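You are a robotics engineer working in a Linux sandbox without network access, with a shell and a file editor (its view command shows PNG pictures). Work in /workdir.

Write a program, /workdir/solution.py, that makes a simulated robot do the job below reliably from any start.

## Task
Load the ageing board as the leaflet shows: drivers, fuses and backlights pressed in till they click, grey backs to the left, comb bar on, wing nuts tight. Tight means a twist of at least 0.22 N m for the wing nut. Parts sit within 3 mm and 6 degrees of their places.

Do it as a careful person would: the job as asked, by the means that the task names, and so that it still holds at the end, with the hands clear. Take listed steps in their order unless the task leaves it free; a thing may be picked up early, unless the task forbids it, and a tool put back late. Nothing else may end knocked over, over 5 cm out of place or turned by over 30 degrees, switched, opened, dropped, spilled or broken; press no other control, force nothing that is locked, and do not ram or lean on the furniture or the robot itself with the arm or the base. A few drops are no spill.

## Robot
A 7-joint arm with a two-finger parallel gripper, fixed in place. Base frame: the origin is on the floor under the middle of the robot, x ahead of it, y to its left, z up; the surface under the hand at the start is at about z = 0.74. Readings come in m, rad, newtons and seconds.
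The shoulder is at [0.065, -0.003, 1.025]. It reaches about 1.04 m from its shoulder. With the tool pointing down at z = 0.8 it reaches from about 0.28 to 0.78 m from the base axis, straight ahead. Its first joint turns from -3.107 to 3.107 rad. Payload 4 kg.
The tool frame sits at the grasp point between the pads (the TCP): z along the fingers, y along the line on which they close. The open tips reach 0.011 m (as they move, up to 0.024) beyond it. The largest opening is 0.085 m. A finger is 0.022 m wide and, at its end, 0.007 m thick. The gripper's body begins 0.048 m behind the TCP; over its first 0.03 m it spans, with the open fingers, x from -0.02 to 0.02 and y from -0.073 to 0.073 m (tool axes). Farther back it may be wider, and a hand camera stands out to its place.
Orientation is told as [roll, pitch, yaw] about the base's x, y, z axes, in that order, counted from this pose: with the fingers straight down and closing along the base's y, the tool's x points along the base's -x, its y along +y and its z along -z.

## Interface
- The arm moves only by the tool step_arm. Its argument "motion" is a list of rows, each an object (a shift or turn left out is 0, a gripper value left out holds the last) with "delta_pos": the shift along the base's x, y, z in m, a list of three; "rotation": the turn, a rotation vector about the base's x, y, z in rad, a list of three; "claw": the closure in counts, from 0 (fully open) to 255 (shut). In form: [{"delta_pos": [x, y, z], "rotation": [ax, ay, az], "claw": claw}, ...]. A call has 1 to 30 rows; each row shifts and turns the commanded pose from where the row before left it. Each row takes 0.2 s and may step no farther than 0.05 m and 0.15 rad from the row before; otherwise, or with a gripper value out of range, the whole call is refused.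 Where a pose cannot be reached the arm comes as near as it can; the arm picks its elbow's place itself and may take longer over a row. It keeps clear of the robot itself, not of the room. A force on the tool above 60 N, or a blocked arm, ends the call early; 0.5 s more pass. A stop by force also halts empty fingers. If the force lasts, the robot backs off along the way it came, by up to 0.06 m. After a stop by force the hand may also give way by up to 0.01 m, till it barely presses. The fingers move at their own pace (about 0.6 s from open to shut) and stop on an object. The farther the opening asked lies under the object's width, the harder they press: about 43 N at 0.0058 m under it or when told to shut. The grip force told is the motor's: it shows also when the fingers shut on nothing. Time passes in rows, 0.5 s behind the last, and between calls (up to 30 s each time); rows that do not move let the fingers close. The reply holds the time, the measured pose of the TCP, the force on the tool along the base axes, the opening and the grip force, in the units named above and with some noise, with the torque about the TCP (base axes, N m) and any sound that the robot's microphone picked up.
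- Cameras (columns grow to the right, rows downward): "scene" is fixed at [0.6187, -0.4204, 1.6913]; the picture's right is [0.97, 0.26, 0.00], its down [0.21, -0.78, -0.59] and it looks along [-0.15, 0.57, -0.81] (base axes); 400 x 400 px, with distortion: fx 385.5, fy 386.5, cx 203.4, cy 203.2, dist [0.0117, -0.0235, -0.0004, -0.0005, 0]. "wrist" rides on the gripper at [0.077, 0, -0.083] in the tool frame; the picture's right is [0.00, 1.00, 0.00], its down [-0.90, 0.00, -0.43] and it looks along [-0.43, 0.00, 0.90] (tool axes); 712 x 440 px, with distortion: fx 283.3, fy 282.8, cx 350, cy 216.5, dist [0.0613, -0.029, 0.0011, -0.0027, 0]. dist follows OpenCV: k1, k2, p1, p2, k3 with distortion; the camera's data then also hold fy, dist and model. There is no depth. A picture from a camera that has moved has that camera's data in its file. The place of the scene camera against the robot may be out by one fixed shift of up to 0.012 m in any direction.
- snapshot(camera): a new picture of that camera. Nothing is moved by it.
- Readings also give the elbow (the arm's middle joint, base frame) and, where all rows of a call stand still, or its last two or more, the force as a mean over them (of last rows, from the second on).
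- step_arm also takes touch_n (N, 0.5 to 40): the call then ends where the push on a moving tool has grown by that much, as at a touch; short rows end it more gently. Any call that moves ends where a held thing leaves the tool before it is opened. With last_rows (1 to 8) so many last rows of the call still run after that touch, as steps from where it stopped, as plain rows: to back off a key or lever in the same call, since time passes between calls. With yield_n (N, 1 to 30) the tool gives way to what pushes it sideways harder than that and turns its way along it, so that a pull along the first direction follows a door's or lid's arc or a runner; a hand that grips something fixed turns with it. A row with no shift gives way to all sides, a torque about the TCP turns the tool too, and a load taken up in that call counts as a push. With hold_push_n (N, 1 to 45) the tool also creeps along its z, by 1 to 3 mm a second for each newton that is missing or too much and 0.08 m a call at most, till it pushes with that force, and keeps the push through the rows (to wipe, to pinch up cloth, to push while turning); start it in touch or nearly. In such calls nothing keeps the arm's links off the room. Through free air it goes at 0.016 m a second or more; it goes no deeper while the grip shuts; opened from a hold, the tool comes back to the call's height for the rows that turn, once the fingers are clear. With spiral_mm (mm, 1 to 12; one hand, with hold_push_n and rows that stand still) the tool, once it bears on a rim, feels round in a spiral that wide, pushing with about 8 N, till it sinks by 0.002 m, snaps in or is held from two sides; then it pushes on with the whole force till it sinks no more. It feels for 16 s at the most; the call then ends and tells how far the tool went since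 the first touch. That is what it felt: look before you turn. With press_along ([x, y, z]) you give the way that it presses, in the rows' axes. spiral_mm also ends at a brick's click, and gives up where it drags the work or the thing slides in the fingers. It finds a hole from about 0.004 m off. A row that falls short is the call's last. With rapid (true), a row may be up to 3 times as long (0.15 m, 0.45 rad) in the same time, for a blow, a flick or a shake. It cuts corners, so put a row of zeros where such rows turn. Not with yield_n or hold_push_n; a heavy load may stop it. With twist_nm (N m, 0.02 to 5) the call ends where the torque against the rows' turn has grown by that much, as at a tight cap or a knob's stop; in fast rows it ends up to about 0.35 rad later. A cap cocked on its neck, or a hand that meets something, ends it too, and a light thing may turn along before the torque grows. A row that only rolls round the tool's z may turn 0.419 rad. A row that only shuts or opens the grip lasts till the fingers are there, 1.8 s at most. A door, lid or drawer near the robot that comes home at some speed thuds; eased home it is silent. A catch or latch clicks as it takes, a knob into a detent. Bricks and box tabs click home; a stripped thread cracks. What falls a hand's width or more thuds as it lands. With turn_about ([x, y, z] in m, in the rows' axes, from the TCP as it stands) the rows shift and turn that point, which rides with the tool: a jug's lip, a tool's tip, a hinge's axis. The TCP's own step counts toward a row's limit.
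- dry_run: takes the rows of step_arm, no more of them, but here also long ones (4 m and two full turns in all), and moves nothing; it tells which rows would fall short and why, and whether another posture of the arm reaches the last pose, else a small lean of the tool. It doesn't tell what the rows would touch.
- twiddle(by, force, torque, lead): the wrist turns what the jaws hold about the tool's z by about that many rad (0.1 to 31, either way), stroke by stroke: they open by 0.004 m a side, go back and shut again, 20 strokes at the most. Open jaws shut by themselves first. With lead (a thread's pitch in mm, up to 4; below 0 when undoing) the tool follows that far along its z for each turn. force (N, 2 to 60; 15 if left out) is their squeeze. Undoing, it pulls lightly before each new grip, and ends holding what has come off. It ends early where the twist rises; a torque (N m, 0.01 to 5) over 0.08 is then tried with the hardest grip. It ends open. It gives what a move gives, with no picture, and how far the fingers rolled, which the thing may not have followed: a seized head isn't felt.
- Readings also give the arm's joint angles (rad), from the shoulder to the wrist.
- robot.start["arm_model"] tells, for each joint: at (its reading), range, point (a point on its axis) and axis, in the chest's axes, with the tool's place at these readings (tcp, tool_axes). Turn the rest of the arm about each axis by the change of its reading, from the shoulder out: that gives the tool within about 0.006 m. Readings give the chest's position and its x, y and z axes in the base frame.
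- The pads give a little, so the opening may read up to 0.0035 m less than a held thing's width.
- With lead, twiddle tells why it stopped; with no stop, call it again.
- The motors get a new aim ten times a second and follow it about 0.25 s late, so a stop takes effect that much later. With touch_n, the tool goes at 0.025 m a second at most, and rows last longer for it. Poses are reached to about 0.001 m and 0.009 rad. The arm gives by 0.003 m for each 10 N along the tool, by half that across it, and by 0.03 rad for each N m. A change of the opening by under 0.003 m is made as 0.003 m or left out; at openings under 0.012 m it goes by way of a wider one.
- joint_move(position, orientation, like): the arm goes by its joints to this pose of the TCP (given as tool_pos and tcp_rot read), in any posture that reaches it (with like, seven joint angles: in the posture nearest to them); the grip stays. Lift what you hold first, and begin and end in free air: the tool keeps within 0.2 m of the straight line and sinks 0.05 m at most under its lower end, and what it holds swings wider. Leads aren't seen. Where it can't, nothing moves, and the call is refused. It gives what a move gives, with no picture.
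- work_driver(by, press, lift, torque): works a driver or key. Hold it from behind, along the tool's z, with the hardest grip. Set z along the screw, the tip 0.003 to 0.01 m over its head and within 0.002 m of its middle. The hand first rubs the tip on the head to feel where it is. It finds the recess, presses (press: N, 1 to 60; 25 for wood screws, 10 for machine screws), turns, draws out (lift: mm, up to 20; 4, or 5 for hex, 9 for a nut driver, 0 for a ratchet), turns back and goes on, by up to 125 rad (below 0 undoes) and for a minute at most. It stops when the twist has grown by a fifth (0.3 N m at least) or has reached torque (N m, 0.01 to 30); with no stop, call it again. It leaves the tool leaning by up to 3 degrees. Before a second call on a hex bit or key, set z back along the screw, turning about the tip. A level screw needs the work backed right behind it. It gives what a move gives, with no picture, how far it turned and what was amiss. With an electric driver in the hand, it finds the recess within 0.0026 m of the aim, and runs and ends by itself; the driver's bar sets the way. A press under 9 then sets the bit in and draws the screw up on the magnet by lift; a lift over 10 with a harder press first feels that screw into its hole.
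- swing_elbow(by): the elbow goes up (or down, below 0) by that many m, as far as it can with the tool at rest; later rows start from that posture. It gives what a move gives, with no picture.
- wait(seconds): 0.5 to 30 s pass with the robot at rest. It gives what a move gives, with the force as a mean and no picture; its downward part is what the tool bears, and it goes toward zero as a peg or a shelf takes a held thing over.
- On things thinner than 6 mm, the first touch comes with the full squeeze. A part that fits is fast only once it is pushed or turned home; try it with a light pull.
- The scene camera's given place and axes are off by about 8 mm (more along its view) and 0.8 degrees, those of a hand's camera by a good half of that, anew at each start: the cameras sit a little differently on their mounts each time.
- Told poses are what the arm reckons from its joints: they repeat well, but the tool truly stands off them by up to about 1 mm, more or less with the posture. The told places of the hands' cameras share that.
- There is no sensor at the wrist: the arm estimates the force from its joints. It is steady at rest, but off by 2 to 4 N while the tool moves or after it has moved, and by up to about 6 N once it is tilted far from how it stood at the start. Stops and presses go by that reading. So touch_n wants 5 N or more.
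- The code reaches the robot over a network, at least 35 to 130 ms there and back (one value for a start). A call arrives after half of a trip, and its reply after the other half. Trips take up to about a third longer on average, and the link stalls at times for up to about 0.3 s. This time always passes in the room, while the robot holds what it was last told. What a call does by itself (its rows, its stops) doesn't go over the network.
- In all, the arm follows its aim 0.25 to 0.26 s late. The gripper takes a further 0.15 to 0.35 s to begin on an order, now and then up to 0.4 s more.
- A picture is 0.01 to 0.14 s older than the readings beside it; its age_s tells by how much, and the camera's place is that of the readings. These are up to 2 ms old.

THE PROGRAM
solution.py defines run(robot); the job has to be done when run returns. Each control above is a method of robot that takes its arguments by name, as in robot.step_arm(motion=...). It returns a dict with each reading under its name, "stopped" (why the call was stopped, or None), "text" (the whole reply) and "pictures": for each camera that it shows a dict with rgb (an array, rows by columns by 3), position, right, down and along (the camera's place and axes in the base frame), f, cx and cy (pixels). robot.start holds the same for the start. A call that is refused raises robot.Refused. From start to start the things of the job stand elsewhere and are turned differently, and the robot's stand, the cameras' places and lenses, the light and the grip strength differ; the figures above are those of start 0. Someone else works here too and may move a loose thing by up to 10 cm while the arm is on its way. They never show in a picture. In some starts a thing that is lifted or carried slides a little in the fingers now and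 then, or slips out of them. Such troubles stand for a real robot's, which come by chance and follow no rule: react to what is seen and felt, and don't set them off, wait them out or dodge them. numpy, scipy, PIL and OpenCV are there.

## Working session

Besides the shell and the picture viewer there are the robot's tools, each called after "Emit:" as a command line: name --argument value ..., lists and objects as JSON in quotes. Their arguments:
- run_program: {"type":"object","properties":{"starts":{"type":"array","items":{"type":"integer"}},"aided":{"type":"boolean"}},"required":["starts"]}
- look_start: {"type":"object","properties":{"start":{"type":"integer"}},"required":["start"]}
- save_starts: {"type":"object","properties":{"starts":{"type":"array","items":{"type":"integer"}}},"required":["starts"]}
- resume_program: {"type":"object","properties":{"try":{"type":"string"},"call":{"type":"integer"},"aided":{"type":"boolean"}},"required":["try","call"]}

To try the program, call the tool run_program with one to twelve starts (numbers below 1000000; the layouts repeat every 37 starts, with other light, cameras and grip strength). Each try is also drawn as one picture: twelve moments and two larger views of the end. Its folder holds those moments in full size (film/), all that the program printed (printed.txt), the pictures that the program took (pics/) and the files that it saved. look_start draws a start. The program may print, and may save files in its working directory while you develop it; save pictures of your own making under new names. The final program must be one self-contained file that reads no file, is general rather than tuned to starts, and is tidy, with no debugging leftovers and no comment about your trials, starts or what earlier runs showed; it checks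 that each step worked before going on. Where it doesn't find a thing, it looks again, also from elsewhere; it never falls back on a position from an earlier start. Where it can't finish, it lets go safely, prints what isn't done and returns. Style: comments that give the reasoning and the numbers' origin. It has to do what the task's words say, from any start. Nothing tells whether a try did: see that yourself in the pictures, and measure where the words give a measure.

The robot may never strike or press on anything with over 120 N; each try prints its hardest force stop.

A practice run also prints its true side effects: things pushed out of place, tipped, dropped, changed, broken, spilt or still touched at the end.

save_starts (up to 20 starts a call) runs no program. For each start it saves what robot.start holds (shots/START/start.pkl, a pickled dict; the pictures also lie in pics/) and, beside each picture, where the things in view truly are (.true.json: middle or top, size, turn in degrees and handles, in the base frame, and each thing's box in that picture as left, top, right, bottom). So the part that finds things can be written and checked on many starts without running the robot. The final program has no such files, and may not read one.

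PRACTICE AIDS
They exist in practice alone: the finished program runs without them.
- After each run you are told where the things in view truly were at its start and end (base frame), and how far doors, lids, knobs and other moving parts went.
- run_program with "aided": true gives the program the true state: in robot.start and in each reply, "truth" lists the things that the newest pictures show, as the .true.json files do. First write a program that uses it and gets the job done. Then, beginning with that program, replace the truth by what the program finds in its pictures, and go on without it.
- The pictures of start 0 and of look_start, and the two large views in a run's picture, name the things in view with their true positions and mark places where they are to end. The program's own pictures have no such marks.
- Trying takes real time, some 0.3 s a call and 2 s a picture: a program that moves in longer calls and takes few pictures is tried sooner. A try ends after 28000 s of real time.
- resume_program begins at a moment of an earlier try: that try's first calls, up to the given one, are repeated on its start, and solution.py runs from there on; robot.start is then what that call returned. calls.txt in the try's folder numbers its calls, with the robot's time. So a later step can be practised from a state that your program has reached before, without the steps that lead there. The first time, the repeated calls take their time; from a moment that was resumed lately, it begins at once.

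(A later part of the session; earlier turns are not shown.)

```bash
cd /workdir && ls && wc -l src/*.py && cat mk.sh && cat src/70_eyes.py
```

```text
__pycache__
dump.py
ev.sh
exp
lg.sh
mk.sh
mv.sh
old
pics
rs.sh
runs
shots
sm.py
solution.py
src
start0
tr.sh
up.py
v
   204 src/10_geom.py
   188 src/20_fit.py
   274 src/30_arm.py
   194 src/40_things.py
   429 src/50_bench.py
   466 src/60_plan.py
   316 src/70_eyes.py
   439 src/80_job.py
  2510 total
#!/bin/sh
# mk.sh [extra files]: development build with logging
cd /workdir && cat src/*.py exp/dbg.py "$@" > solution.py && python -m pyflakes solution.py 2>/dev/null | head; python -m py_compile solution.py


# ---------------------------------------------------------------- looking

class Eyes:
    """Takes pictures with the hand camera, and finds and measures things in them."""

    # Sight lines in the tool frame that pass the open fingers: one for a single picture, and three
    # that are 35 to 45 degrees apart for measuring in depth.
    AHEAD = [unit([-0.2, 0, 1])]
    TRIPLE = [unit([-0.1, 0.45, 1]), unit([-0.6, 0, 1]), unit([-0.1, -0.45, 1])]
    # Points to look at (board frame) that cover the table as far as the arm reaches.
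    SURVEY = [(-0.3, -0.12), (-0.5, 0), (-0.25, 0.1), (0, 0.1), (0, -0.12), (0.22, -0.12), (0.22, 0.12),
              (0.42, 0.12), (0.42, -0.12)]

    def __init__(self, mover):
        self.mover, self.arm, self.bench = mover, mover.arm, mover.bench
        self.mount, self.gain = Pose(), np.ones(3)

    def shoot(self):
        """A picture, balanced by the table top: exposure and colour cast change between pictures."""
        picture = self.arm.robot.snapshot(camera="wrist")["pictures"]["wrist"]
        colours = np.asarray(picture["rgb"], float)[::3, ::3, :3].reshape(-1, 3)
        r, g, b = (colours * self.gain).T
        teal = (g > 1.5 * r) & (b > 0.72 * g) & (b < 1.1 * g) & (g > 25)
        if teal.mean() > 0.04:
            self.gain = TABLE_COLOUR / np.median(colours[teal], axis=0)
        return View(picture, hand_boxes(self.arm.width)[IN_VIEW].at(self.arm.pose), self.gain, self.mount)

    def viewpoints(self, point, lines, heights, sides=(0, 40, -40, 80, -80, 120, -120),
                   leans=(15, 25, 35, 45, 5, -10), part=None):
        """Poses, all turned alike, from which the camera sees the point along each of the lines.
        Poses with something else in the way are taken only if there are no others."""
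        obstacles, hand = self.bench.obstacles(margin=0).grown(12 * MM), hand_boxes(FULL_OPEN)
        screens = self.bench.known(part).grown(6 * MM) if self.bench.leaflet else Boxes.around()
        screens = screens[screens.p[:, 2] + screens.extent()[:, 2] > point[2] + 0.04].planes()
        for hidden, height, side, lean in itertools.product((0, 1, 3), heights, sides, leans):
            R = hand_axes(heading(bearing(point) + side * DEG), lean * DEG)
            eyes = [point + sight * height / sight[2] for sight in lines @ R.T]
            poses = [pose_with(R, CAMERA, eye) for eye in eyes]
            if (sum(blocked(eye, point[None], screens)[0] for eye in eyes) <= hidden
                    and all(self.mover.possible(pose, hand, obstacles) for pose in poses)):
                return poses
        return []

    def look(self, point, lines, heights, **options):
        """Pictures of the point along the lines. Far out, the hand has to turn anew for each."""
        views = []
        for pose in (self.viewpoints(point, lines, heights, **options)
                     or sum((self.viewpoints(point, [line], heights, **options) for line in lines), [])):
            with contextlib.suppress(Trouble):      # the other pictures may do
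                self.mover.go(pose, FULL_OPEN)
                views.append(self.shoot())
        return views

    def scan(self, height, shift=(0, 0)):
        """Pictures from all over the table."""
        return [view for x, y in self.SURVEY for view in
                self.look(self.bench.board([x + shift[0], y + shift[1], -0.02]), self.AHEAD, [height, 0.42])]

    def map_table(self, views):
        self.bench.map_specks(views, flat_pose(self.bench.board.p, bearing(self.bench.board.x)), 0.7, 0.4)

    def feel_board(self):
        """Pictures can hardly tell a lower board from a camera that sits lower on the hand, so the
        board's height is taken from a light touch on a bare part of it."""
        bench = self.bench
        rise = self.mover.touch(bench.board @ flat_pose(mm(0, -15, 0)), 6 * MM)
        self.mover.rise()
        if abs(rise) < 5 * MM:
            bench.board = bench.board.raised(rise)
        return abs(rise) < 5 * MM

    def spot_board(self):
        """Looks from high up till a picture shows the board, and returns that. The arm goes there by its
        joints, which also takes it out of an awkward posture."""
        arm, bench = self.arm, self.bench
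        arm.climb(bench.table + 0.4)
        for x, y in ((0.55, 0.1), (0.6, 0.2), (0.35, 0.45), (0.5, -0.3)):
            for pose in self.viewpoints(np.array([x, y, bench.table]), self.AHEAD, [0.55, 0.5]):
                with contextlib.suppress(Trouble):
                    arm.joint_move(pose, arm.kinematics.angles(pose.p, pose.R))
            if bench.find_board([view := self.shoot()]):
                return view
        raise Trouble("the board was not found")

    def survey(self):
        """Finds the fixtures, calibrates the camera on the board, and maps the loose things."""
        bench = self.bench
        views = [self.spot_board()] + self.scan(0.42)
        if not bench.find_surroundings(views):
            bench.leaflet = None
            views += self.scan(0.48, (-0.1, 0.05))
            if not bench.find_surroundings(views):
                raise Trouble("the parts' holders were not found")
        bench.take_stock(views)
        # The camera's seat shows only between views in which the hand is turned very differently.
        for side, leans in ((-90, (45, 35, 25)), (-90, (-10, 0)), (0, (20,)), (90, (-10, 0)), (90, (45, 35, 25))):
            sides = [(bearing(bench.board.y) - bearing(bench.board.p)) / DEG + side]
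            views += self.look(bench.board.p, self.AHEAD, [0.22, 0.26, 0.3], sides=sides, leans=leans)
        self.mount = bench.calibrate(views, 5)
        bench.take_stock(views)
        if self.feel_board():
            self.mount = bench.calibrate(views, 0.02)
        bench.find_rim(views)
        bench.fit_surroundings(views, (8, 5, 3, 2))
        bench.take_stock(views)
        self.map_table(views)

    # Loose parts.

    def match(self, views, images, part, guesses, heap=()):
        """Fits the part's model from each guess, and narrows the guesses down. Returns the best pose
        and its score: the share of its outline that lies on edges, less what the evidence in
        `images` speaks against it, and less a little for specks of the heap that it leaves unexplained."""
        kind, screens = part.kind, self.bench.known(part)
        screens = screens.near(guesses[0].p, 0.2)

        def judged(guess, shift, swing, reaches, wary=False):
            pose, score = fit_pose(views, kind.model, guess, shift, swing, reaches, kind.middle,
                                   screens=screens, spacing=max(3, 60 * kind.radius), wary=wary)
            score -= 0.2 * np.mean([not view.sees(view.pixels(pose([kind.middle])))[0] for view in views])
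            # The true pose has a support of 0 (a nut, with its hole) to 1; edges of other things give -0.3 or less.
            score -= np.interp(self.bench.support(views, images, part, pose), (-0.5, -0.1, 0.5), (0.5, 0.1, 0))
            if len(heap):
                score -= 0.5 * (1 - kind.boxes.at(pose).grown(5 * MM).holds(heap + 7 * MM * UP).mean())
            return score, pose

        for keep, *freedom in ((10, (5, 5, 2), (4, 4, 8), (9, 5)), (3, (2, 2, 2), (6, 6, 5), (5, 4, 3)),
                               (1, (1, 1, 1), (3, 3, 3), (3, 2))):
            fits = sorted((judged(guess, *freedom) for guess in guesses), key=lambda f: -f[0])[:keep]
            if kind is BAR and keep > 3:
                fits = [judged(centred_bar(views, pose, screens), *freedom) for _, pose in fits]
            guesses = [pose for _, pose in fits]
        score, pose = fits[0]
        if kind is TUBE and pose.z[2] < 0:              # its ends are alike
            pose = pose @ kind.flips[1]
        if kind is TUBE and pose.tilt > 20 * DEG:       # it is round, so its x may as well be level
            pose = pose.turned(turn_onto(pose.x, level(np.cross(UP, pose.z))), pose.p)
        if kind is BAR:
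            pose = grooved_bar(views, pose, screens)
        if kind.clicks:
            # Only the blade tells which way round the part is. Where that is hidden, a part that has
            # not gone far enough to tumble is as it was before.
            near = 0.1 if kind is CARD else 0.01
            stayed = part.likely and span(pose(kind.middle) - part.likely(kind.middle)) < near
            _, pose = max((judged(pose @ flip, (0.3, 0.3, 0.3), (0.5, 0.5, 0.5), (3, 2), True) for flip in kind.flips),
                          key=lambda f: f[0] + (0.01 * (f[1].R * part.likely.R).sum() if stayed else 0))
        # That a part lies flat tells its height and tilt better than the pictures do.
        if flat := self.bench.laid_flat(kind, pose):
            flat_score, flat = judged(flat, (1.5, 1.5, 0.05), (0.05, 0.05, 2), (4, 3, 2))
            if flat_score > score - 0.1:
                return max(score, flat_score), flat
        return score, pose

    def sightings(self, views, part, point):
        """What the views may show at the point, as (score, pose, part); the quickest tests come first."""
        bench, size = self.bench, part.kind.radius + 0.1
        images = functools.cache(lambda some: [bench.evidence(view, some) for view in views])
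        bench.map_specks(views, flat_pose(point), size, size)
        if part.likely and span(part.likely(part.kind.middle) - point) < 0.01:
            yaws = range(0, 180, 15) if part.kind is NUT else [0]       # a nut may have turned on its stud
            yield *self.match(views, images(part), part, [part.likely @ Pose(R=turn(UP * a * DEG)) for a in yaws]), part
        # Any of the missing parts, lying flat on a heap of specks of its colour.
        for other in {(p.kind, p.colour): p for p in [*bench.parts, part] if p.pose is None}.values():
            for heap in [h for h in bench.heaps(other) if span(h.mean(0) - point) < other.kind.radius + 0.01][:1]:
                long_way = bearing(np.linalg.eigh(np.cov(heap[:, :2].T))[1][:, 1])
                guesses = other.kind.lying(bench.under(heap.mean(0)), long_way)
                yield *self.match(views, images(other), other, guesses, heap), other
        # The part itself, further off or propped up on something.
        for spots in bench.glimpses(views, images(part), part, point)[:3]:
            guesses = bench.tumbled(views, images(part), part.kind, spots)[:100]
            flat = part.kind.lying(bench.under(guesses[0](part.kind.middle)), bearing(guesses[0].z))
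            yield *self.match(views, images(part), part, flat + guesses), part

    def credible(self, views, part, pose):
        """Whether a sighting is not that of a like part whose place is known, nor of a driver of another colour."""
        middle = pose(part.kind.middle)
        if any(p.pose and p.kind is part.kind and np.linalg.norm(p.middle - middle) < 3 * MM for p in self.bench.parts):
            return False
        return part.kind is not DRIVER or lamp_colour(colour_at(views, middle[None])) == part.colour

    def examine(self, part, point, side=0):
        """Looks closely at a point where the part may be, and enters whichever missing part is there.
        The right model mostly scores over 0.7 and a wrong one under 0.5; a doubtful case gets a
        second look from another side."""
        heights, views = np.array([0.17, 0.21, 0.26, 0.32]) + max(0, part.kind.radius - 0.09), []
        for more, enough in ((0, 0.7), (70, 0.58)):
            sides = sorted(range(-120, 121, 40), key=lambda s: abs(wrap((s - side - more) * DEG)))
            views += self.look(point, self.TRIPLE, heights, sides=sides, part=part)
            best = (0, None, None)
            for score, pose, other in self.sightings(views, part, point) if views else ():
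                if self.credible(views, other, pose):
                    best = max(best, (score, other, pose), key=lambda sighting: sighting[0])
                if best[0] > 0.8:
                    break
            score, other, pose = best
            if score > enough:
                return self.bench.enter(other, pose, views)
            if score < 0.35:
                break
            point = pose(other.kind.middle)

    def leads(self, part, tried):
        """Points at which the part may be, the best first: where it is likely to be, then the heaps of
        specks of its colour. A heap counts for less if it has been looked at before, or if it is on the
        board, where most are glare. Every other time, so does one far from the likely place."""
        likely, worths = part.likely(part.kind.middle) if part.likely else None, {}
        for heap in self.bench.heaps(part):
            point = heap.mean(0) + 7 * MM * UP
            worths[np.log(min(len(heap), 2000 * part.kind.radius)) - 2 * (point[2] > self.bench.table + 0.02)
                   - (10 * span(point - likely) if part.likely and len(tried) % 2 else 0)
                   - 2 * sum(span(point - other) < 0.03 for other in tried)] = point
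        return [likely] * bool(part.likely) + [worths[worth] for worth in sorted(worths, reverse=True)]

    def find(self, part):
        """Follows the leads to a part; then it maps the whole table again, from nearer and from other
        places, and follows them from other sides."""
        tried = []
        for height, shift, side in ((None, None, 0), (0.36, (0.03, 0.03), -70), (0.28, (-0.06, -0.03), 70),
                                    (0.28, (0.1, 0.08), -30)):
            if part.pose is None and height:
                self.map_table(self.scan(height, shift))
            first = len(tried)
            while part.pose is None and len(tried) < first + 4:
                points = [p for p in self.leads(part, tried) if all(span(p - t) > 0.015 for t in tried[first:])]
                if not points:
                    break
                tried.append(points[0])
                self.examine(part, points[0], side)
        return part.pose is not None

    # Measuring from one picture.

    def refit(self, view, part):
        """The part's pose and the share of its outline that the view bears out. One picture tells
        little about depth and tilt, so these are held to what is known; only in its holder may a
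        part lean either way on its foot."""
        kind, pose, screens = part.kind, part.pose, self.bench.known(part)
        pivot, axes, swing, guesses = kind.middle, np.eye(3), (0.3, 0.3, 0.7), [pose]
        if kind is BAR:
            guesses.append(centred_bar([view], pose, screens))
        elif kind.play and not part.measured:
            pivot, axes, swing = np.zeros(3), pose.R, (kind.play / 2, 0.1, 1)
            guesses += [pose @ Pose(R=turn(EX * lean * kind.play * DEG)) for lean in (-1, 1)]
        return max((fit_pose([view], kind.model, guess, (1.5, 1.5, 0.4), swing, (8, 5, 3, 2), pivot, axes,
                             screens=screens) for guess in guesses), key=lambda f: f[1])

    def confirm(self, part):
        """Whether a part that has just been let go is seen in its pose: from here, or on a closer look."""
        pose, part.measured = part.pose, True
        if self.refit(self.shoot(), part)[1] > 0.4:
            return True
        part.doubt(pose)
        return self.find(part) and np.linalg.norm(part.middle - pose(part.kind.middle)) < 3 * MM

    def board_near(self, view, slot, load):
        """The board's pose as it looks from here. This takes out the arm's own error, which is up
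        to 1 mm and changes with its posture."""
        bench = self.bench
        pose, share = fit_pose([view], BOARD.model, bench.board, (1, 1, 0.5), (0.05, 0.05, 0.15), (5, 3, 2),
                               slot.pose.p * [1, 1, 0], screens=load + bench.placed(), spacing=5)
        return pose if share > 0.4 else bench.board

    @staticmethod
    def edge_on(view, pose, pads, pressed):
        """Corrects the pose of a backlight that is held by its faces. It shows only as a strip, and only
        the strip's lower end tells whether it has moved. Of a clear move, up to 6 mm are put down to
        a slide, unless it has been pressed; the rest to a turn between the pads."""
        corner = pose(mm(19 * np.sign(pose.x @ (view.pose.p - pads)), 0, 8))
        outwards = unit(np.cross(pose.y, corner - view.pose.p))
        outwards *= -np.sign(outwards @ pose.z)
        steps = np.arange(-12, 15, 0.2) * MM
        colours = view.sample(view.pixels(corner + steps[:, None] * outwards)[None], view.rgb)[0]
        drops = (colours[:-8] - colours[8:]) @ unit(colours[0])
        drops *= np.cumsum(np.cumsum(drops > 30) > 0) < 12      # the first real edge, and not one behind it
        if drops.max() < 30:
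            return pose
        beyond = steps[drops.argmax() + 4]
        slid = min(beyond / -outwards[2], 6 * MM) * (beyond > MM and not pressed)
        angle = (beyond + slid * outwards[2]) / (np.cross(pose.y, corner - pads) @ outwards)
        return pose.raised(-slid).turned(pose.y * angle, pads)

    def in_hand(self, view, kind, held, first, pressed=False):
        """The held part's pose in the tool frame. It can have slid down between the pads at any time
        since it was taken with the tool at `first`. Only a press can also have pushed it up, or turned
        it between them. The greater the change, the better it has to fit the picture."""
        if kind is BAR:     # its ends are out of view, and its sides alone tell nothing new
            return held
        tool = self.arm.pose
        pads = tool([0, 0, tip_reach(self.arm.width) - 5 * MM])
        sight = unit(pads - view.pose.p)

        def fitted(slid=0, up=UP, turned=0):
            # Beside the dark pads an edge can seem 1 px off, which in depth would make 5 mm. So the fit
            # hardly moves the part along the line of sight, and near misses count as hits.
            guess = (tool @ held).shifted(-slid * MM * up).turned(tool.y * turned * DEG, pads)
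            axes = np.column_stack([np.cross(tool.y, sight), tool.y, sight])
            pose, share = fit_pose([view], kind.model, guess, (0.8, 0.3, 0.3), (0.4, 2 if turned else 0.8, 0.3),
                                   (4, 3, 3), guess.inv()(pads), axes, tolerance=1.8)
            share -= (0.04 + 0.1 * (up @ sight) ** 16 + 0.01 * abs(slid)) * (slid != 0)
            return share - (0.15 + 0.005 * abs(turned)) * (turned != 0), pose

        if kind is CARD and abs(held.y[1]) > 0.9 and max(held.z[2], tool.z[2]) < -0.96:
            return tool.inv() @ self.edge_on(view, fitted()[1], pads, pressed)
        ups = [rising(tool), tool.R @ first.R.T @ rising(first)]
        ups = [*ups, unit(sum(ups))] if ups[0] @ ups[1] < 0.9 else ups[:1]
        slides = [(0, UP)] + list(itertools.product((3, 6, 9), ups)) + [(-3, ups[0]), (-6, ups[0])] * pressed
        fits = [fitted(*slide, turned) for slide in slides for turned in ((0, -7, 7, -14, 14) if pressed else (0,))]
        pose = max([(0.3, tool @ held)] + fits, key=lambda f: f[0])[1]
        if kind is CARD and abs(held.y[1]) < 0.5:       # face on, its tab tells which way round it is
            shares = [fit_pose([view], kind.model, pose @ flip, (0.1,) * 3, (0.1,) * 3, (2,), wary=True)[1]
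                      for flip in kind.flips]
            if max(shares) > max(shares[0] + 0.06, 0.7):
                pose = pose @ kind.flips[np.argmax(shares)]
        return tool.inv() @ pose
```

```bash
cd /workdir && cat src/60_plan.py
```

```text
# ---------------------------------------------------------------- ways and grasps

HOVER = 0.035       # the hand takes its last picture this far over a grasp


class Mover:
    """Takes the hand, and what it holds, from pose to pose without touching anything."""

    def __init__(self, arm, bench):
        self.arm, self.bench = arm, bench

    def possible(self, pose, hand, obstacles, strain=0.6):
        """Whether the arm reaches the pose without much strain, and it and `hand` are clear there."""
        kinematics = self.arm.kinematics
        return (kinematics.strain(pose.p, pose.R) < strain
                and not (hand.at(pose) + kinematics.forearm(pose)).meets(obstacles))

    def accessible(self, pose, hand, obstacles):
        """Whether the pose is possible, and the arm is also long enough to come down to it over the tallest part."""
        return self.possible(pose, hand, obstacles) and self.possible(pose.raised(0.1), hand, obstacles, 1.5)

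    def ways(self, start, goal, hand, floor, strain=2.5):
        """Sweeps from over the start to over the goal that go no higher than they must, nor lower than
        `floor` over the table. They keep 12 mm from all that is known, and from a layer of 22 mm on the
        table, where someone may have put something. Nothing overhangs, so higher is always clear too."""
        obstacles = (self.bench.obstacles(margin=0) + self.bench.layer(22)).grown(12 * MM)
        start, goal = (p.raised(max(0, self.bench.table + floor - p.p[2])) for p in (start, goal))
        for bulge in (0, -0.08, 0.08, -0.16, 0.16):
            poses = sweep(start, goal, bulge)
            lifts = [bisect.bisect(range(40), False, key=lambda cm: not hand.at(p.raised(cm / 100)).meets(obstacles))
                     if hand.at(p).meets(obstacles) else 0 for p in poses]
            # The arm lags by over a row and cuts corners, so it rises three poses early and sinks as late.
            poses = [p.raised(cm / 100) for p, cm in zip(poses, maximum_filter1d(lifts, 7))]
            if not strain or all(self.possible(p, hand, obstacles, strain) for p in poses[::-2]):
                yield poses

    def best_way(self, start, goal, hand, load, **options):
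        """The first way there is, or, with a part in the hand, the one on which a fall does least harm:
        the further it falls the further it bounces, in among the fixtures or over the table's edge."""
        def harm(way):
            points = np.array([pose(load.p[0]) for pose in way])
            fall, among = points[:, 2] - self.bench.table, self.bench.height_under(points) > self.bench.table
            return (fall + 0.1 * among + 10 * np.maximum(0.04 + 0.6 * fall - self.bench.inland(points), 0)).sum()

        for floor in (0, 0.15, 0.3):
            ways = self.ways(start, goal, hand + load, floor, **options)
            if way := min(ways, key=harm, default=None) if len(load.p) else next(ways, None):
                return way
        return None

    def route(self, start, goal, hand, load=Boxes.around()):
        """The ways to take one after the other, or None. If there is no direct way, the hand goes by way
        of an easy pose half way round. On the way there the strain only gets less."""
        if way := self.best_way(start, goal, hand, load):
            return [way]
        out = level(level(start.p) + level(goal.p))
        easy = Pose(0.5 * out + UP * (self.bench.table + 0.12), hand_axes(out))
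        ways = [self.best_way(start, easy, hand, load, strain=None), self.best_way(easy, goal, hand, load)]
        return None if None in ways else ways

    def unwind(self):
        """Goes by the joints into an easy posture, high over everything. With the hand leaning
        50 degrees out there the wrist is nearly straight, so it can flip back without a wide swing."""
        arm, out = self.arm, level(self.arm.aim.p)
        arm.climb(self.bench.table + 0.35)
        pose = Pose(0.7 * out + UP * (self.bench.table + 0.42), hand_axes(out, 50 * DEG))
        arm.joint_move(pose, arm.joints)
        arm.joint_move(pose, arm.kinematics.angles(pose.p, pose.R))

    def go(self, goal, opening=None, load=Boxes.around()):
        arm = self.arm
        arm.raise_elbow()
        if arm.twisted:
            self.unwind()
        ways = self.route(arm.aim, goal, hand_boxes(arm.width) + hand_boxes(opening or arm.width), load)
        if ways is None:
            raise Trouble("there is no clear way for the hand")
        for way in ways:
            if way[0].p[2] > arm.aim.p[2] + MM:
                arm.move(way[0])
            for leg in np.array_split(np.arange(1, len(way)), (len(way) + 10) // 12):
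                arm.move(*(way[k] for k in leg), opening=opening)
                arm.raise_elbow()
        if arm.aim.p[2] > goal.p[2] + 2 * MM:
            arm.move(goal, step=0.03)

    def rise(self):
        """Draws the fingers up from where they are, by more than the deepest holder's 25 mm."""
        self.arm.move(backed(self.arm.aim, HOVER), step=0.013)

    def tip_poses(self, place, part=None):
        """The poses, the easiest first, with the shut finger tips on a place (a pose) of the part."""
        obstacles = self.bench.obstacles(part)
        for lean, yaws in ((0, (0, 90, 180, 270)), *((lean, range(15, 360, 30)) for lean in (0, 25, -25, 45))):
            tools = [tips_at(hand_axes(heading(bearing(place.y) + yaw * DEG), lean * DEG), place.p) for yaw in yaws]
            for tool in sorted(tools, key=lambda t: self.arm.kinematics.strain(t.p, t.R)):
                if self.accessible(tool.raised(2 * MM), hand_boxes(MM), obstacles):
                    yield tool

    def lower_tips(self, tool, scope):
        """Lowers the shut finger tips from `scope` above the pose to `scope` below it. Returns how far
        above it they met something."""
        self.go(tool.raised(scope + 0.01), MM)
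        return self.arm.lower(tool.p[2] - scope, 7) - scope

    def touch(self, place, scope, part=None):
        for tool in self.tip_poses(place, part):
            return self.lower_tips(tool, scope)
        raise Trouble("there is no room for the finger tips")


# hand: the tool's pose in the part's frame. axis: the part's direction that closing turns square to
# the pads. opening: of the fingers before and after the grip. depth: how far inside its rim the
# worse pad bears on the part. settling: how the part moves when the fingers close; `hand` holds after that.
Grasp = namedtuple("Grasp", "cost hand axis width opening depth settling", defaults=[Pose()])
# A push with the shut finger tips: how much it promises, the tool's pose at its start, and its shift.
Push = namedtuple("Push", "worth tool shift", defaults=[-np.inf, None, None])
SHAKY = 20                              # the cost of a grasp that fails as often as not
LEANS = np.arange(-40, 66, 5) * DEG     # with more the camera (below 0) or the wrist would touch the table
SHIFTS = [(aside, up) for aside in (0, -4, 4, -8, 8, -12, 12) for up in (0, 2.5, 5)] + [(0, 8), (-6, 8), (6, 8)]


def closing_lines(kind, pose, axis):
    """The lines to close along for a grip, each with the part's direction that ends up on it, and
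    how far the part is askew then. A slight tilt is ignored. A part with thin edges that has
    rolled over onto one of them is also taken with level fingers, and friction holds it askew."""
    for own in np.unique(np.round([s * twin.R @ axis for twin in kind.twins for s in (1, -1)], 6) + 0.0, axis=0):
        y = pose.R @ own
        if abs(y[2]) < np.sin(50 * DEG):
            yield y if abs(y[2]) > 0.08 else level(y), own, 0
        if axis is EX and kind in (NUT, CARD) and 0.08 < abs(y[2]) < 0.5:
            yield level(y), level(y) @ pose.R, y[2]


def pad_depth(kind, faces, hand, width):
    """How far inside its rim the worse pad bears on its face of the part. It is 0 if that is
    under 1.5 mm, where a pad rides over the edge, or if more of the hand touches the part."""
    seen, boxes = hand.inv(), hand_boxes(width)
    depth = min(np.minimum(11 * MM - np.abs(x), tip_reach(width) - z).max(initial=0)
                for x, _, z in (seen(face).T for face in faces))
    part = kind.boxes.at(seen)
    bad = (depth < 1.5 * MM or boxes[FINGERS].grown(-0.7 * MM * EY).meets(part)
           or boxes[BEHIND].meets(part.grown(2 * MM)))
    return 0 if bad else depth


def grasps_of(kind, pose, floor, grips, shifts):
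    """The grasps of a part that lies in this pose on a top at the height `floor`: each grip at
    each lean, and shifted aside and upwards by each pair of `shifts` (mm)."""
    for rank, (axis, thickness, point, bite) in enumerate(grips):
        centre = pose(point)
        bite = min(bite, centre[2] - floor - 0.6 * MM)
        for y, square, skew in closing_lines(kind, pose, axis):
            width = np.ptp(kind.corners @ square) if skew else thickness
            across = (kind.shell - point) @ square
            faces = [kind.shell[np.abs(across - side * width / 2) < 0.7 * MM] for side in (1, -1)]
            for lean in LEANS:
                R = hand_axes(np.cross(y, -UP), lean)
                R = turn(turn_onto(R[:, 1], y)) @ R
                # A leaning pad (22 mm wide) holds with its lower corner, which goes `bite` deep.
                sin = abs(np.sin(lean))
                x = max(0, 11 * MM - bite * sin) * min(1, 2 * sin)
                reach = (bite - (11 * MM - x) * sin) / np.cos(lean)
                tool = pose_with(R, [-np.sign(lean) * x, 0, tip_reach(width) - reach], centre)
                ways = np.array([level(np.cross(y, UP)), rising(tool)]) * MM
                for aside, up in shifts:
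                    hand = pose.inv() @ tool.shifted([aside, up] @ ways)
                    depth = pad_depth(kind, faces, hand, width)
                    if depth:
                        cost = 0.8 * min(rank, 2) + 4 * skew ** 2 + (3.5 * MM / depth) ** 2 + 0.08 * (abs(aside) + up)
                        # A nut on its side rolls on its hub, and a wing dives under a pad that is not well past it.
                        cost += SHAKY * (kind is NUT and abs(pose.z[2]) < 0.35 and depth < (3.1 if skew else 4.5) * MM)
                        yield Grasp(cost, hand, square, width, max(width + 5.5 * MM, 14 * MM), depth)


@functools.cache
def resting_grasps(kind, way):
    return list(grasps_of(kind, kind.resting(kind.lies[way], np.zeros(3)), 0, kind.grips, SHIFTS[:15]))


def laying(tool, floor):
    """The tool's poses for laying down the bar when it stands on end with its top in the fingers. It
    turns between the pads, while the hand comes upright. The arc is 15 per cent wider than high, so that
    the foot is drawn along and never jammed."""
    (yaw, lean, _), pads = stance(tool), UP * (tip_reach(24 * MM) - 5 * MM)
    height = tool(pads)[2] - floor - 9 * MM
    return [pose_with(hand_axes(heading(yaw), lean * np.cos(angle)), pads,
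                      tool(pads) - height * (1.15 * np.sin(angle) * level(tool.z) + (1 - np.cos(angle)) * UP))
            for angle in np.linspace(0, np.pi / 2, 15)]


class Planner:
    """Finds how to take a part and where to put it, so that it gets to its slot in the end.

    The fingers close along a level line, and the hand leans about that line. A part that lies
    on its side is taken with a lean one way and stood up with a lean the other way. If that
    cannot be done in one go, the part is first put on a free spot or in an empty holder.
    """

    REGRASP = 1.5       # the cost of one more grasp; a hand that leans by 70 degrees costs as much
    DETOUR = 2          # the cost of carrying the part a metre further

    def __init__(self, mover, part, home, without=()):
        self.mover, self.bench, self.part, self.kind, self.home = mover, mover.bench, part, part.kind, home
        self.obstacles, self.known = self.bench.obstacles(part, *without), self.bench.known(part, *without)

    def spots(self):
        return self.bench.free_spots(self.part, self.home.p)

    def works(self, grasp, pose):
        """Whether the hand can be in this grasp of the part at this pose, and can rise from there."""
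        tool, hand = pose @ grasp.hand, hand_boxes(grasp.opening) + hand_boxes(grasp.width)
        return (self.mover.possible(tool, hand, self.obstacles)
                and not hand.at(backed(tool, 0.015)).meets(self.obstacles)
                and self.mover.possible(backed(tool, 0.035).raised(0.065), hand, self.obstacles, 1.5))

    def efforts(self, grasps, poses):
        """For each pose of the part and each grasp a quick figure that is least with the fingers down
        and the arm at ease; infinite if it is out of the question."""
        axes, points = np.array([g.hand.R for g in grasps]), np.array([g.hand.p for g in grasps])
        corners = np.array([g.hand(hand_boxes(g.opening)[LOWEST].corners().reshape(-1, 3)) for g in grasps])
        efforts = np.full((len(poses), len(grasps)), np.inf)
        for row, pose in zip(efforts, poses):
            x, y, z = (pose.R[2] @ axes).T
            lean = np.arctan2(x, -z)
            k = np.flatnonzero((np.abs(y) < 0.77) & (np.abs(lean - LEANS.mean()) < 58 * DEG))
            k = k[(corners[k] @ pose.R[2]).min(1) + pose.p[2] > self.bench.table]
            if len(k):
                strain = self.mover.arm.kinematics.strain(pose(points[k]), pose.R @ axes[k])
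                row[k] = np.where(strain < 0.6, lean[k] ** 2 + 8 * y[k] ** 2 + 2 * strain, np.inf)
        return efforts

    def fitting_cost(self, grasp):
        """A part that is held less than 5 mm deep turns between the pads when it is pressed in. A thin
        one that is held aslant has only the pads' corners on it, and needs 8 mm."""
        upright = -grasp.hand.z[2]
        if upright < np.cos(self.kind.slant):
            return np.inf
        return 6 * (self.kind.clicks and grasp.depth < (8 if grasp.width < 10 * MM and upright < 0.9 else 5) * MM)

    def stages(self):
        """Where the part can be put in between: the pose it then rests in, the number of that way
        of lying, and the poses to let it go in, each with a cost."""
        kind = self.kind
        for spot, (way, rest) in itertools.product(self.spots, enumerate(kind.rests)):
            upright = rest[2, 2] > 0.99
            if kind is NUT and rest[2, 1] > 0.99:       # on its hub alone it would roll onto a wing
                continue
            # A nut tips over only at 44 degrees, so it falls onto its foot from 28.
            tilts = {0: 0} if kind is not NUT else {0: 0, 15: 0.2, 28: 0.6} if upright else {0: 1}
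            tilts.update({-tilt: cost for tilt, cost in tilts.items()})
            for yaw in range(0, 360 // len(kind.twins) if upright else 360, 30):
                R = turn(UP * (bearing(spot) + yaw * DEG)) @ rest
                # Where the finger tips stand out under the part, it may fall the last 3 mm.
                yield kind.resting(R, spot), way, [(kind.resting(R @ turn(EX * tilt * DEG), spot + 3 * MM * UP), cost)
                                                   for tilt, cost in tilts.items()]
        for pose in self.bench.empty_holders(self.part):
            yield pose, len(kind.lies) - 1, [(pose, 0.5)]

    def search(self, first, own, stages):
        """The cheapest way home by the stages from the first pose, which has its `own` grasps: the way's cost,
        its first grasp and the pose that this leads to. The costs are the quick figures; only the grasps
        of the way that looks best are tested in full."""
        kind, home = self.kind, len(stages) + 1
        if not own:
            return np.inf, None, None
        sets = [own] + [resting_grasps(kind, way) for way in range(len(kind.lies) * bool(stages))]
        grasps, owner = sum(sets, []), np.repeat(np.arange(len(sets)), [len(s) for s in sets])
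        starts = [first] + [rest for rest, _, _ in stages]
        take = self.efforts(grasps, starts) + [g.cost for g in grasps]
        take[owner != np.array([[0]] + [[way + 1] for _, way, _ in stages])] = np.inf
        # Each end is a pose to take the part to, the number of the start that follows, and a cost.
        ends = [(self.home @ twin, home, 0) for twin in kind.twins]
        ends += [(pose @ twin, k + 1, cost + self.REGRASP) for k, (_, _, releases) in enumerate(stages)
                 for pose, cost in releases for twin in kind.twins]
        # As a last resort a part that is propped up goes to a free spot as it is, and lies down there.
        if stages and not self.bench.laid_flat(kind, starts[0]) and not self.part.seated:
            ends += [(kind.resting(turn(UP * yaw * DEG) @ starts[0].R, spot).raised(4 * MM), home, 15)
                     for spot in self.spots if span(spot - starts[0].p) > 0.04 for yaw in range(0, 360, 60)]
        poses, following, costs = zip(*ends)
        detours = [span(pose.p - starts[0].p) + span(pose.p - self.home.p) - span(starts[0].p - self.home.p)
                   for pose in poses]
        leave = self.efforts(grasps, poses) + (costs + self.DETOUR * np.array(detours))[:, None]
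        leave[:len(kind.twins)] += [self.fitting_cost(grasp) for grasp in grasps]
        works = functools.cache(lambda g, pose: self.works(grasps[g], pose))
        while True:
            value = np.append(np.full(home, np.inf), 0)
            for _ in range(4 if stages else 1):
                onward = leave + value[list(following), None]
                value[:home] = (take + onward.min(0)).min(1)
            if value[0] == np.inf:
                return np.inf, None, None
            start, steps = 0, []
            while start != home and len(steps) < 4:
                best = (take[start] + onward.min(0)).argmin()
                end = onward[:, best].argmin()
                # Each grasp between these two poses that is found wanting is struck out.
                for g in np.argsort(take[start] + leave[end]):
                    if np.isinf(take[start, g] + leave[end, g]):
                        break
                    if not works(g, starts[start]):
                        take[start, g] = np.inf
                    elif not works(g, poses[end]):
                        leave[end, g] = np.inf
                    else:
                        break
                steps.append(np.isfinite(take[start, best] + leave[end, best]) and (grasps[best], poses[end]))
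                start = following[end]
            if all(steps):
                return value[0], *steps[0]

    def grasps(self, grips, shifts, chance):
        """The grasps that work where the part lies. `chance` (0 or more) shuffles their costs by that much,
        so that one that has failed is not tried for ever."""
        pose, floor = self.part.pose, self.bench.under(self.part.middle)[2]
        return [grasp._replace(cost=grasp.cost + chance * np.random.random())
                for grasp in grasps_of(self.kind, pose, floor, grips, shifts) if self.works(grasp, pose)]

    def plan(self, chance):
        """The next grasp and the pose to take the part to, or None. The search widens till it finds a cheap way."""
        kind, pose = self.kind, self.part.pose
        if kind is BAR and pose.z[2] < abs(pose.y[2]):
            return self.righting(chance)
        for grips, shifts, staged, cheap in ((kind.grips, SHIFTS[:2], False, 2.5), (kind.grips, SHIFTS, True, 9),
                                             (kind.grips + kind.spare_grips, SHIFTS, True, np.inf)):
            stages = list(self.stages()) if staged else []
            cost, grasp, end = self.search(pose, self.grasps(grips, shifts, chance), stages)
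            if cost < cheap:
                wide = grasp._replace(opening=max(grasp.opening, grasp.width + 10 * MM))
                return wide if self.works(wide, pose) and self.works(wide, end) else grasp, end
        return self.pinching(chance) if kind is CARD and abs(pose.x[2]) > 0.55 else None

    def pinching(self, chance):
        """A plan for a backlight that leans on something with a long edge down, or None. Level fingers reach
        down to that edge and stand it up as they close. Above 30 degrees it slides on the pads for that."""
        pose, floor = self.part.pose, self.bench.under(self.part.middle)
        upright = CARD.resting(turn(turn_onto(pose.y, level(pose.y))) @ pose.R, floor)
        grips = in_metres([(EY, 3, (-13 * np.sign(pose.x[2]), 0, z), 4.5) for z in (76, 46, 17)])
        opening, settling = np.ptp(pose(CARD.corners) @ upright.y) + 6 * MM, pose.inv() @ upright
        grasps = [grasp._replace(cost=grasp.cost + chance * np.random.random(), opening=opening, settling=settling)
                  for grasp in grasps_of(CARD, upright, floor[2], grips, [s for s in SHIFTS if not s[1]])]
        _, grasp, end = self.search(upright, [g for g in grasps if self.works(g, upright)], list(self.stages()))
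        return grasp and (grasp, end)

    def righting(self, chance):
        """For a bar that has fallen and is not top side up: a grasp, and a pose on the free strip before
        the board from which it gets top side up; or None. From its side it is turned till it leans by 45
        degrees, and falls the rest, since it tips at 60. The hand cannot get under it to roll it off its
        back, so then it goes end over end."""
        pose, bench, ends = self.part.pose, self.bench, []
        on_side = abs(pose.y[2]) > abs(pose.z[2])
        for y, x, twin, sign in itertools.product((-140, -160, -120, -180, -200), (0, -60, 60, -120, 120),
                                                  BAR.twins, (1, -1)):
            flat = bench.board @ flat_pose(mm(x, y, -BOARD_HEIGHT)) @ twin
            room = BAR.boxes.at(flat).grown(mm(40, 8, -2))
            if not room.meets(self.obstacles) and bench.inland(room.corners()).min() > 0.015:
                ends.append(BAR.resting(flat.R @ turn(EX * sign * 45 * DEG), flat.p) if on_side else
                            BAR.resting(flat.R @ turn(EY * sign * 85 * DEG), flat(mm(sign * 165, 0, 0))))
        grips = [(UP, 14, (0, 0, 7), -5)] if on_side else [(EY, 24, (x, 0, 7), 6) for x in (-135, 135)]
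        tries = [(grasp.cost - 3 * down + k / len(ends), grasp, end)
                 for grasp in self.grasps(in_metres(grips), SHIFTS[:3], chance)
                 for k, end in enumerate(ends) if (down := -end.R[2] @ grasp.hand.z) > 0.2]
        for _, grasp, end in sorted(tries, key=lambda t: t[0]):
            tools = [end @ grasp.hand] if on_side else laying(end @ grasp.hand, bench.table)
            hand, load = hand_boxes(grasp.opening), BAR.boxes.at(grasp.hand.inv()).grown(6 * MM)
            if (all(self.mover.possible(tool, hand, self.obstacles, 1.5) for tool in [tools[0].raised(0.06)] + tools)
                    and self.mover.route(backed(pose @ grasp.hand, HOVER), tools[0].raised(0.04), hand, load)):
                return grasp, end
        return None

    # Where a part cannot be gripped, it is pushed, or what is in the way is put aside.

    def blockers(self, worth):
        """The loose parts without which this one could be pushed with more than that worth, or gripped,
        which is worth 1. The hand may have to lean, so a tall part is in its way from further off."""
        near = [other for other in self.bench.loose(self.part)
                if other.gap(self.part.pose(self.kind.corners)) < 0.04 + 7 * (other.middle[2] - self.bench.table)]
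        for some in [[other] for other in near] + [near] * (len(near) > 1):
            planner = Planner(self.mover, self.part, self.home, some)
            if worth < 1 and (planner.shove(worth).tool or planner.plan(0)):
                yield from some

    def aside(self):
        """A sound grasp, and a pose to take the part to as it lies, with room for the hand all round; or None."""
        kind, pose = self.kind, self.part.pose
        grasps = [grasp for grasp in self.grasps(kind.grips + kind.spare_grips, SHIFTS, 0) if grasp.cost < SHAKY]
        spots = [spot for spot in self.bench.free_spots(self.part, pose.p, 0.1) if span(spot - pose.p) > 0.06]
        for spot in spots if grasps else ():
            ends = [kind.resting(turn(UP * yaw * DEG) @ pose.R, spot) for yaw in range(0, 360, 30)]
            costs = self.efforts(grasps, ends) + self.efforts(grasps, [pose]) + [grasp.cost for grasp in grasps]
            for k, g in zip(*np.unravel_index(np.argsort(costs, None), costs.shape)):
                if np.isfinite(costs[k, g]) and self.works(grasps[g], ends[k]):
                    return grasps[g], ends[k]
        return None

    def openness(self, point):
        """The share of the directions in which the fingers could close on the part at the point."""
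        width = min(2 * self.kind.radius, 0.04) + 6 * MM
        hand, near = hand_boxes(width), self.obstacles.near(point, 0.3)

        def clear(yaw, lean):
            tips = point + UP * (1.5 * MM + 11 * MM * np.sin(lean))
            tool = pose_with(hand_axes(heading(yaw), lean), UP * tip_reach(width), tips)
            return self.mover.possible(tool, hand, near)

        return np.mean([any(clear((yaw + back) * DEG, lean * DEG) for lean in (0, 25, 45) for back in (0, 180))
                        for yaw in range(0, 180, 20)])

    def escapes(self):
        """Level shifts, each with its worth: how much room the hand has where it takes the part, less
        the way from there to the open table."""
        kind, bench, middle = self.kind, self.bench, self.part.middle
        solid = (self.known + bench.tops()).near(middle, kind.radius + 0.15).grown(-1.5 * MM)
        points = self.part.pose(kind.shell[::12])
        brink = min(bench.inland(points).min(), 0.05)       # it comes no nearer to the table's edge than this
        for way in map(heading, np.arange(0, 360, 15) * DEG):
            # It slides till more of it runs into something. A little further, that may turn it aside or pinch it.
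            free = next((d for d in np.arange(0, 0.12, 3 * MM)
                         if solid.holds(points + d * way).sum() > solid.holds(points).sum() + 2), 0.12)
            for distance in {min(free + 0.01, limit) for limit in (0.02, 0.04, 0.07, 0.12, max(free, 0.012))}:
                end = bench.under(middle + min(distance, free) * way)
                if free > 4 * MM and bench.inland(points + distance * way).min() > brink:
                    worth = self.openness(end) - 2 * min((span(end - spot) for spot in self.spots), default=0)
                    worth -= 0.3 * self.part.in_vain(way, end) + 0.1 * (distance > free) + 0.05 * np.random.random()
                    yield worth, distance * way

    def pushers(self, way, point):
        """Tool axes, the most upright first, for a push along `way` from near the point. A flat side of
        the tips faces the part. The hand may lean any way, but over the part by 50 degrees at most, or
        it would jam it."""
        tilts = [heading(side * DEG) * lean * DEG for lean in range(12, 61, 12) for side in range(0, 360, 15)]
        upright = [hand_axes(heading(bearing(way) + yaw * DEG)) for yaw in (0, 90, 180, 270)]
        axes = upright + [turn(tilt) @ R for tilt in tilts for R in upright]
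        tools = [tips_at(R, point) for R in axes if R[:, 2] @ way > np.tan(50 * DEG) * R[2, 2]]
        strains = self.mover.arm.kinematics.strain(np.array([t.p for t in tools]), np.array([t.R for t in tools]))
        near = self.obstacles.near(point, 0.4)
        return [t.R for t, strain in zip(tools, strains) if strain < 0.6 and not hand_boxes(MM).at(t).meets(near)]

    def shove(self, least=-np.inf):
        """The best push that is worth over `least`, or an empty one. One through the middle turns a part least."""
        kind, pose, middle, hand, mover = self.kind, self.part.pose, self.part.middle, hand_boxes(MM), self.mover
        if self.part.seated or kind is TUBE and pose.tilt < 15 * DEG:
            return Push()
        body, corners = kind.boxes.at(pose).grown(2 * MM), pose(kind.corners)
        # The tips go as high as they must to pass over things. If they catch little of the part they may ride over it.
        levels = corners[:, 2].min() + mm(1, 5, 12, 26)
        catch = np.digitize(corners[:, 2].max() - levels, mm(1.5, 4))
        tries = [(worth - 0.08 * abs(aside) - 0.4 * (grade == 1), shift, aside, levels[catch == grade])
                 for worth, shift in self.escapes() for aside in (0, 1, -1) for grade in set(catch) - {0}]
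        for worth, shift, aside, heights in sorted((t for t in tries if t[0] > least), key=lambda t: -t[0]):
            way = unit(shift)
            tips = middle * [1, 1, 0] + 0.4 * aside * kind.radius * np.cross(UP, way)
            behind = tips + way * (((corners - middle) @ way).min() - 8 * MM) + UP * (heights[-1] + 2 * MM)
            for R, z in itertools.product(self.pushers(way, behind)[:40], heights):
                tool = tips_at(R, tips + UP * z)
                back = bisect.bisect(range(250), False,
                                     key=lambda n: not hand.at(tool.shifted(-n * MM * way)).meets(body))
                tool = tool.shifted(-back * MM * way)
                if (back and all(mover.accessible(tool.shifted(some).raised(2 * MM), hand, self.obstacles)
                                 for some in np.linspace(0, shift, 10))
                        and mover.route(mover.arm.aim, tool.raised(0.01), hand + hand_boxes(mover.arm.width))):
                    return Push(worth, tool, shift)
        return Push()
```

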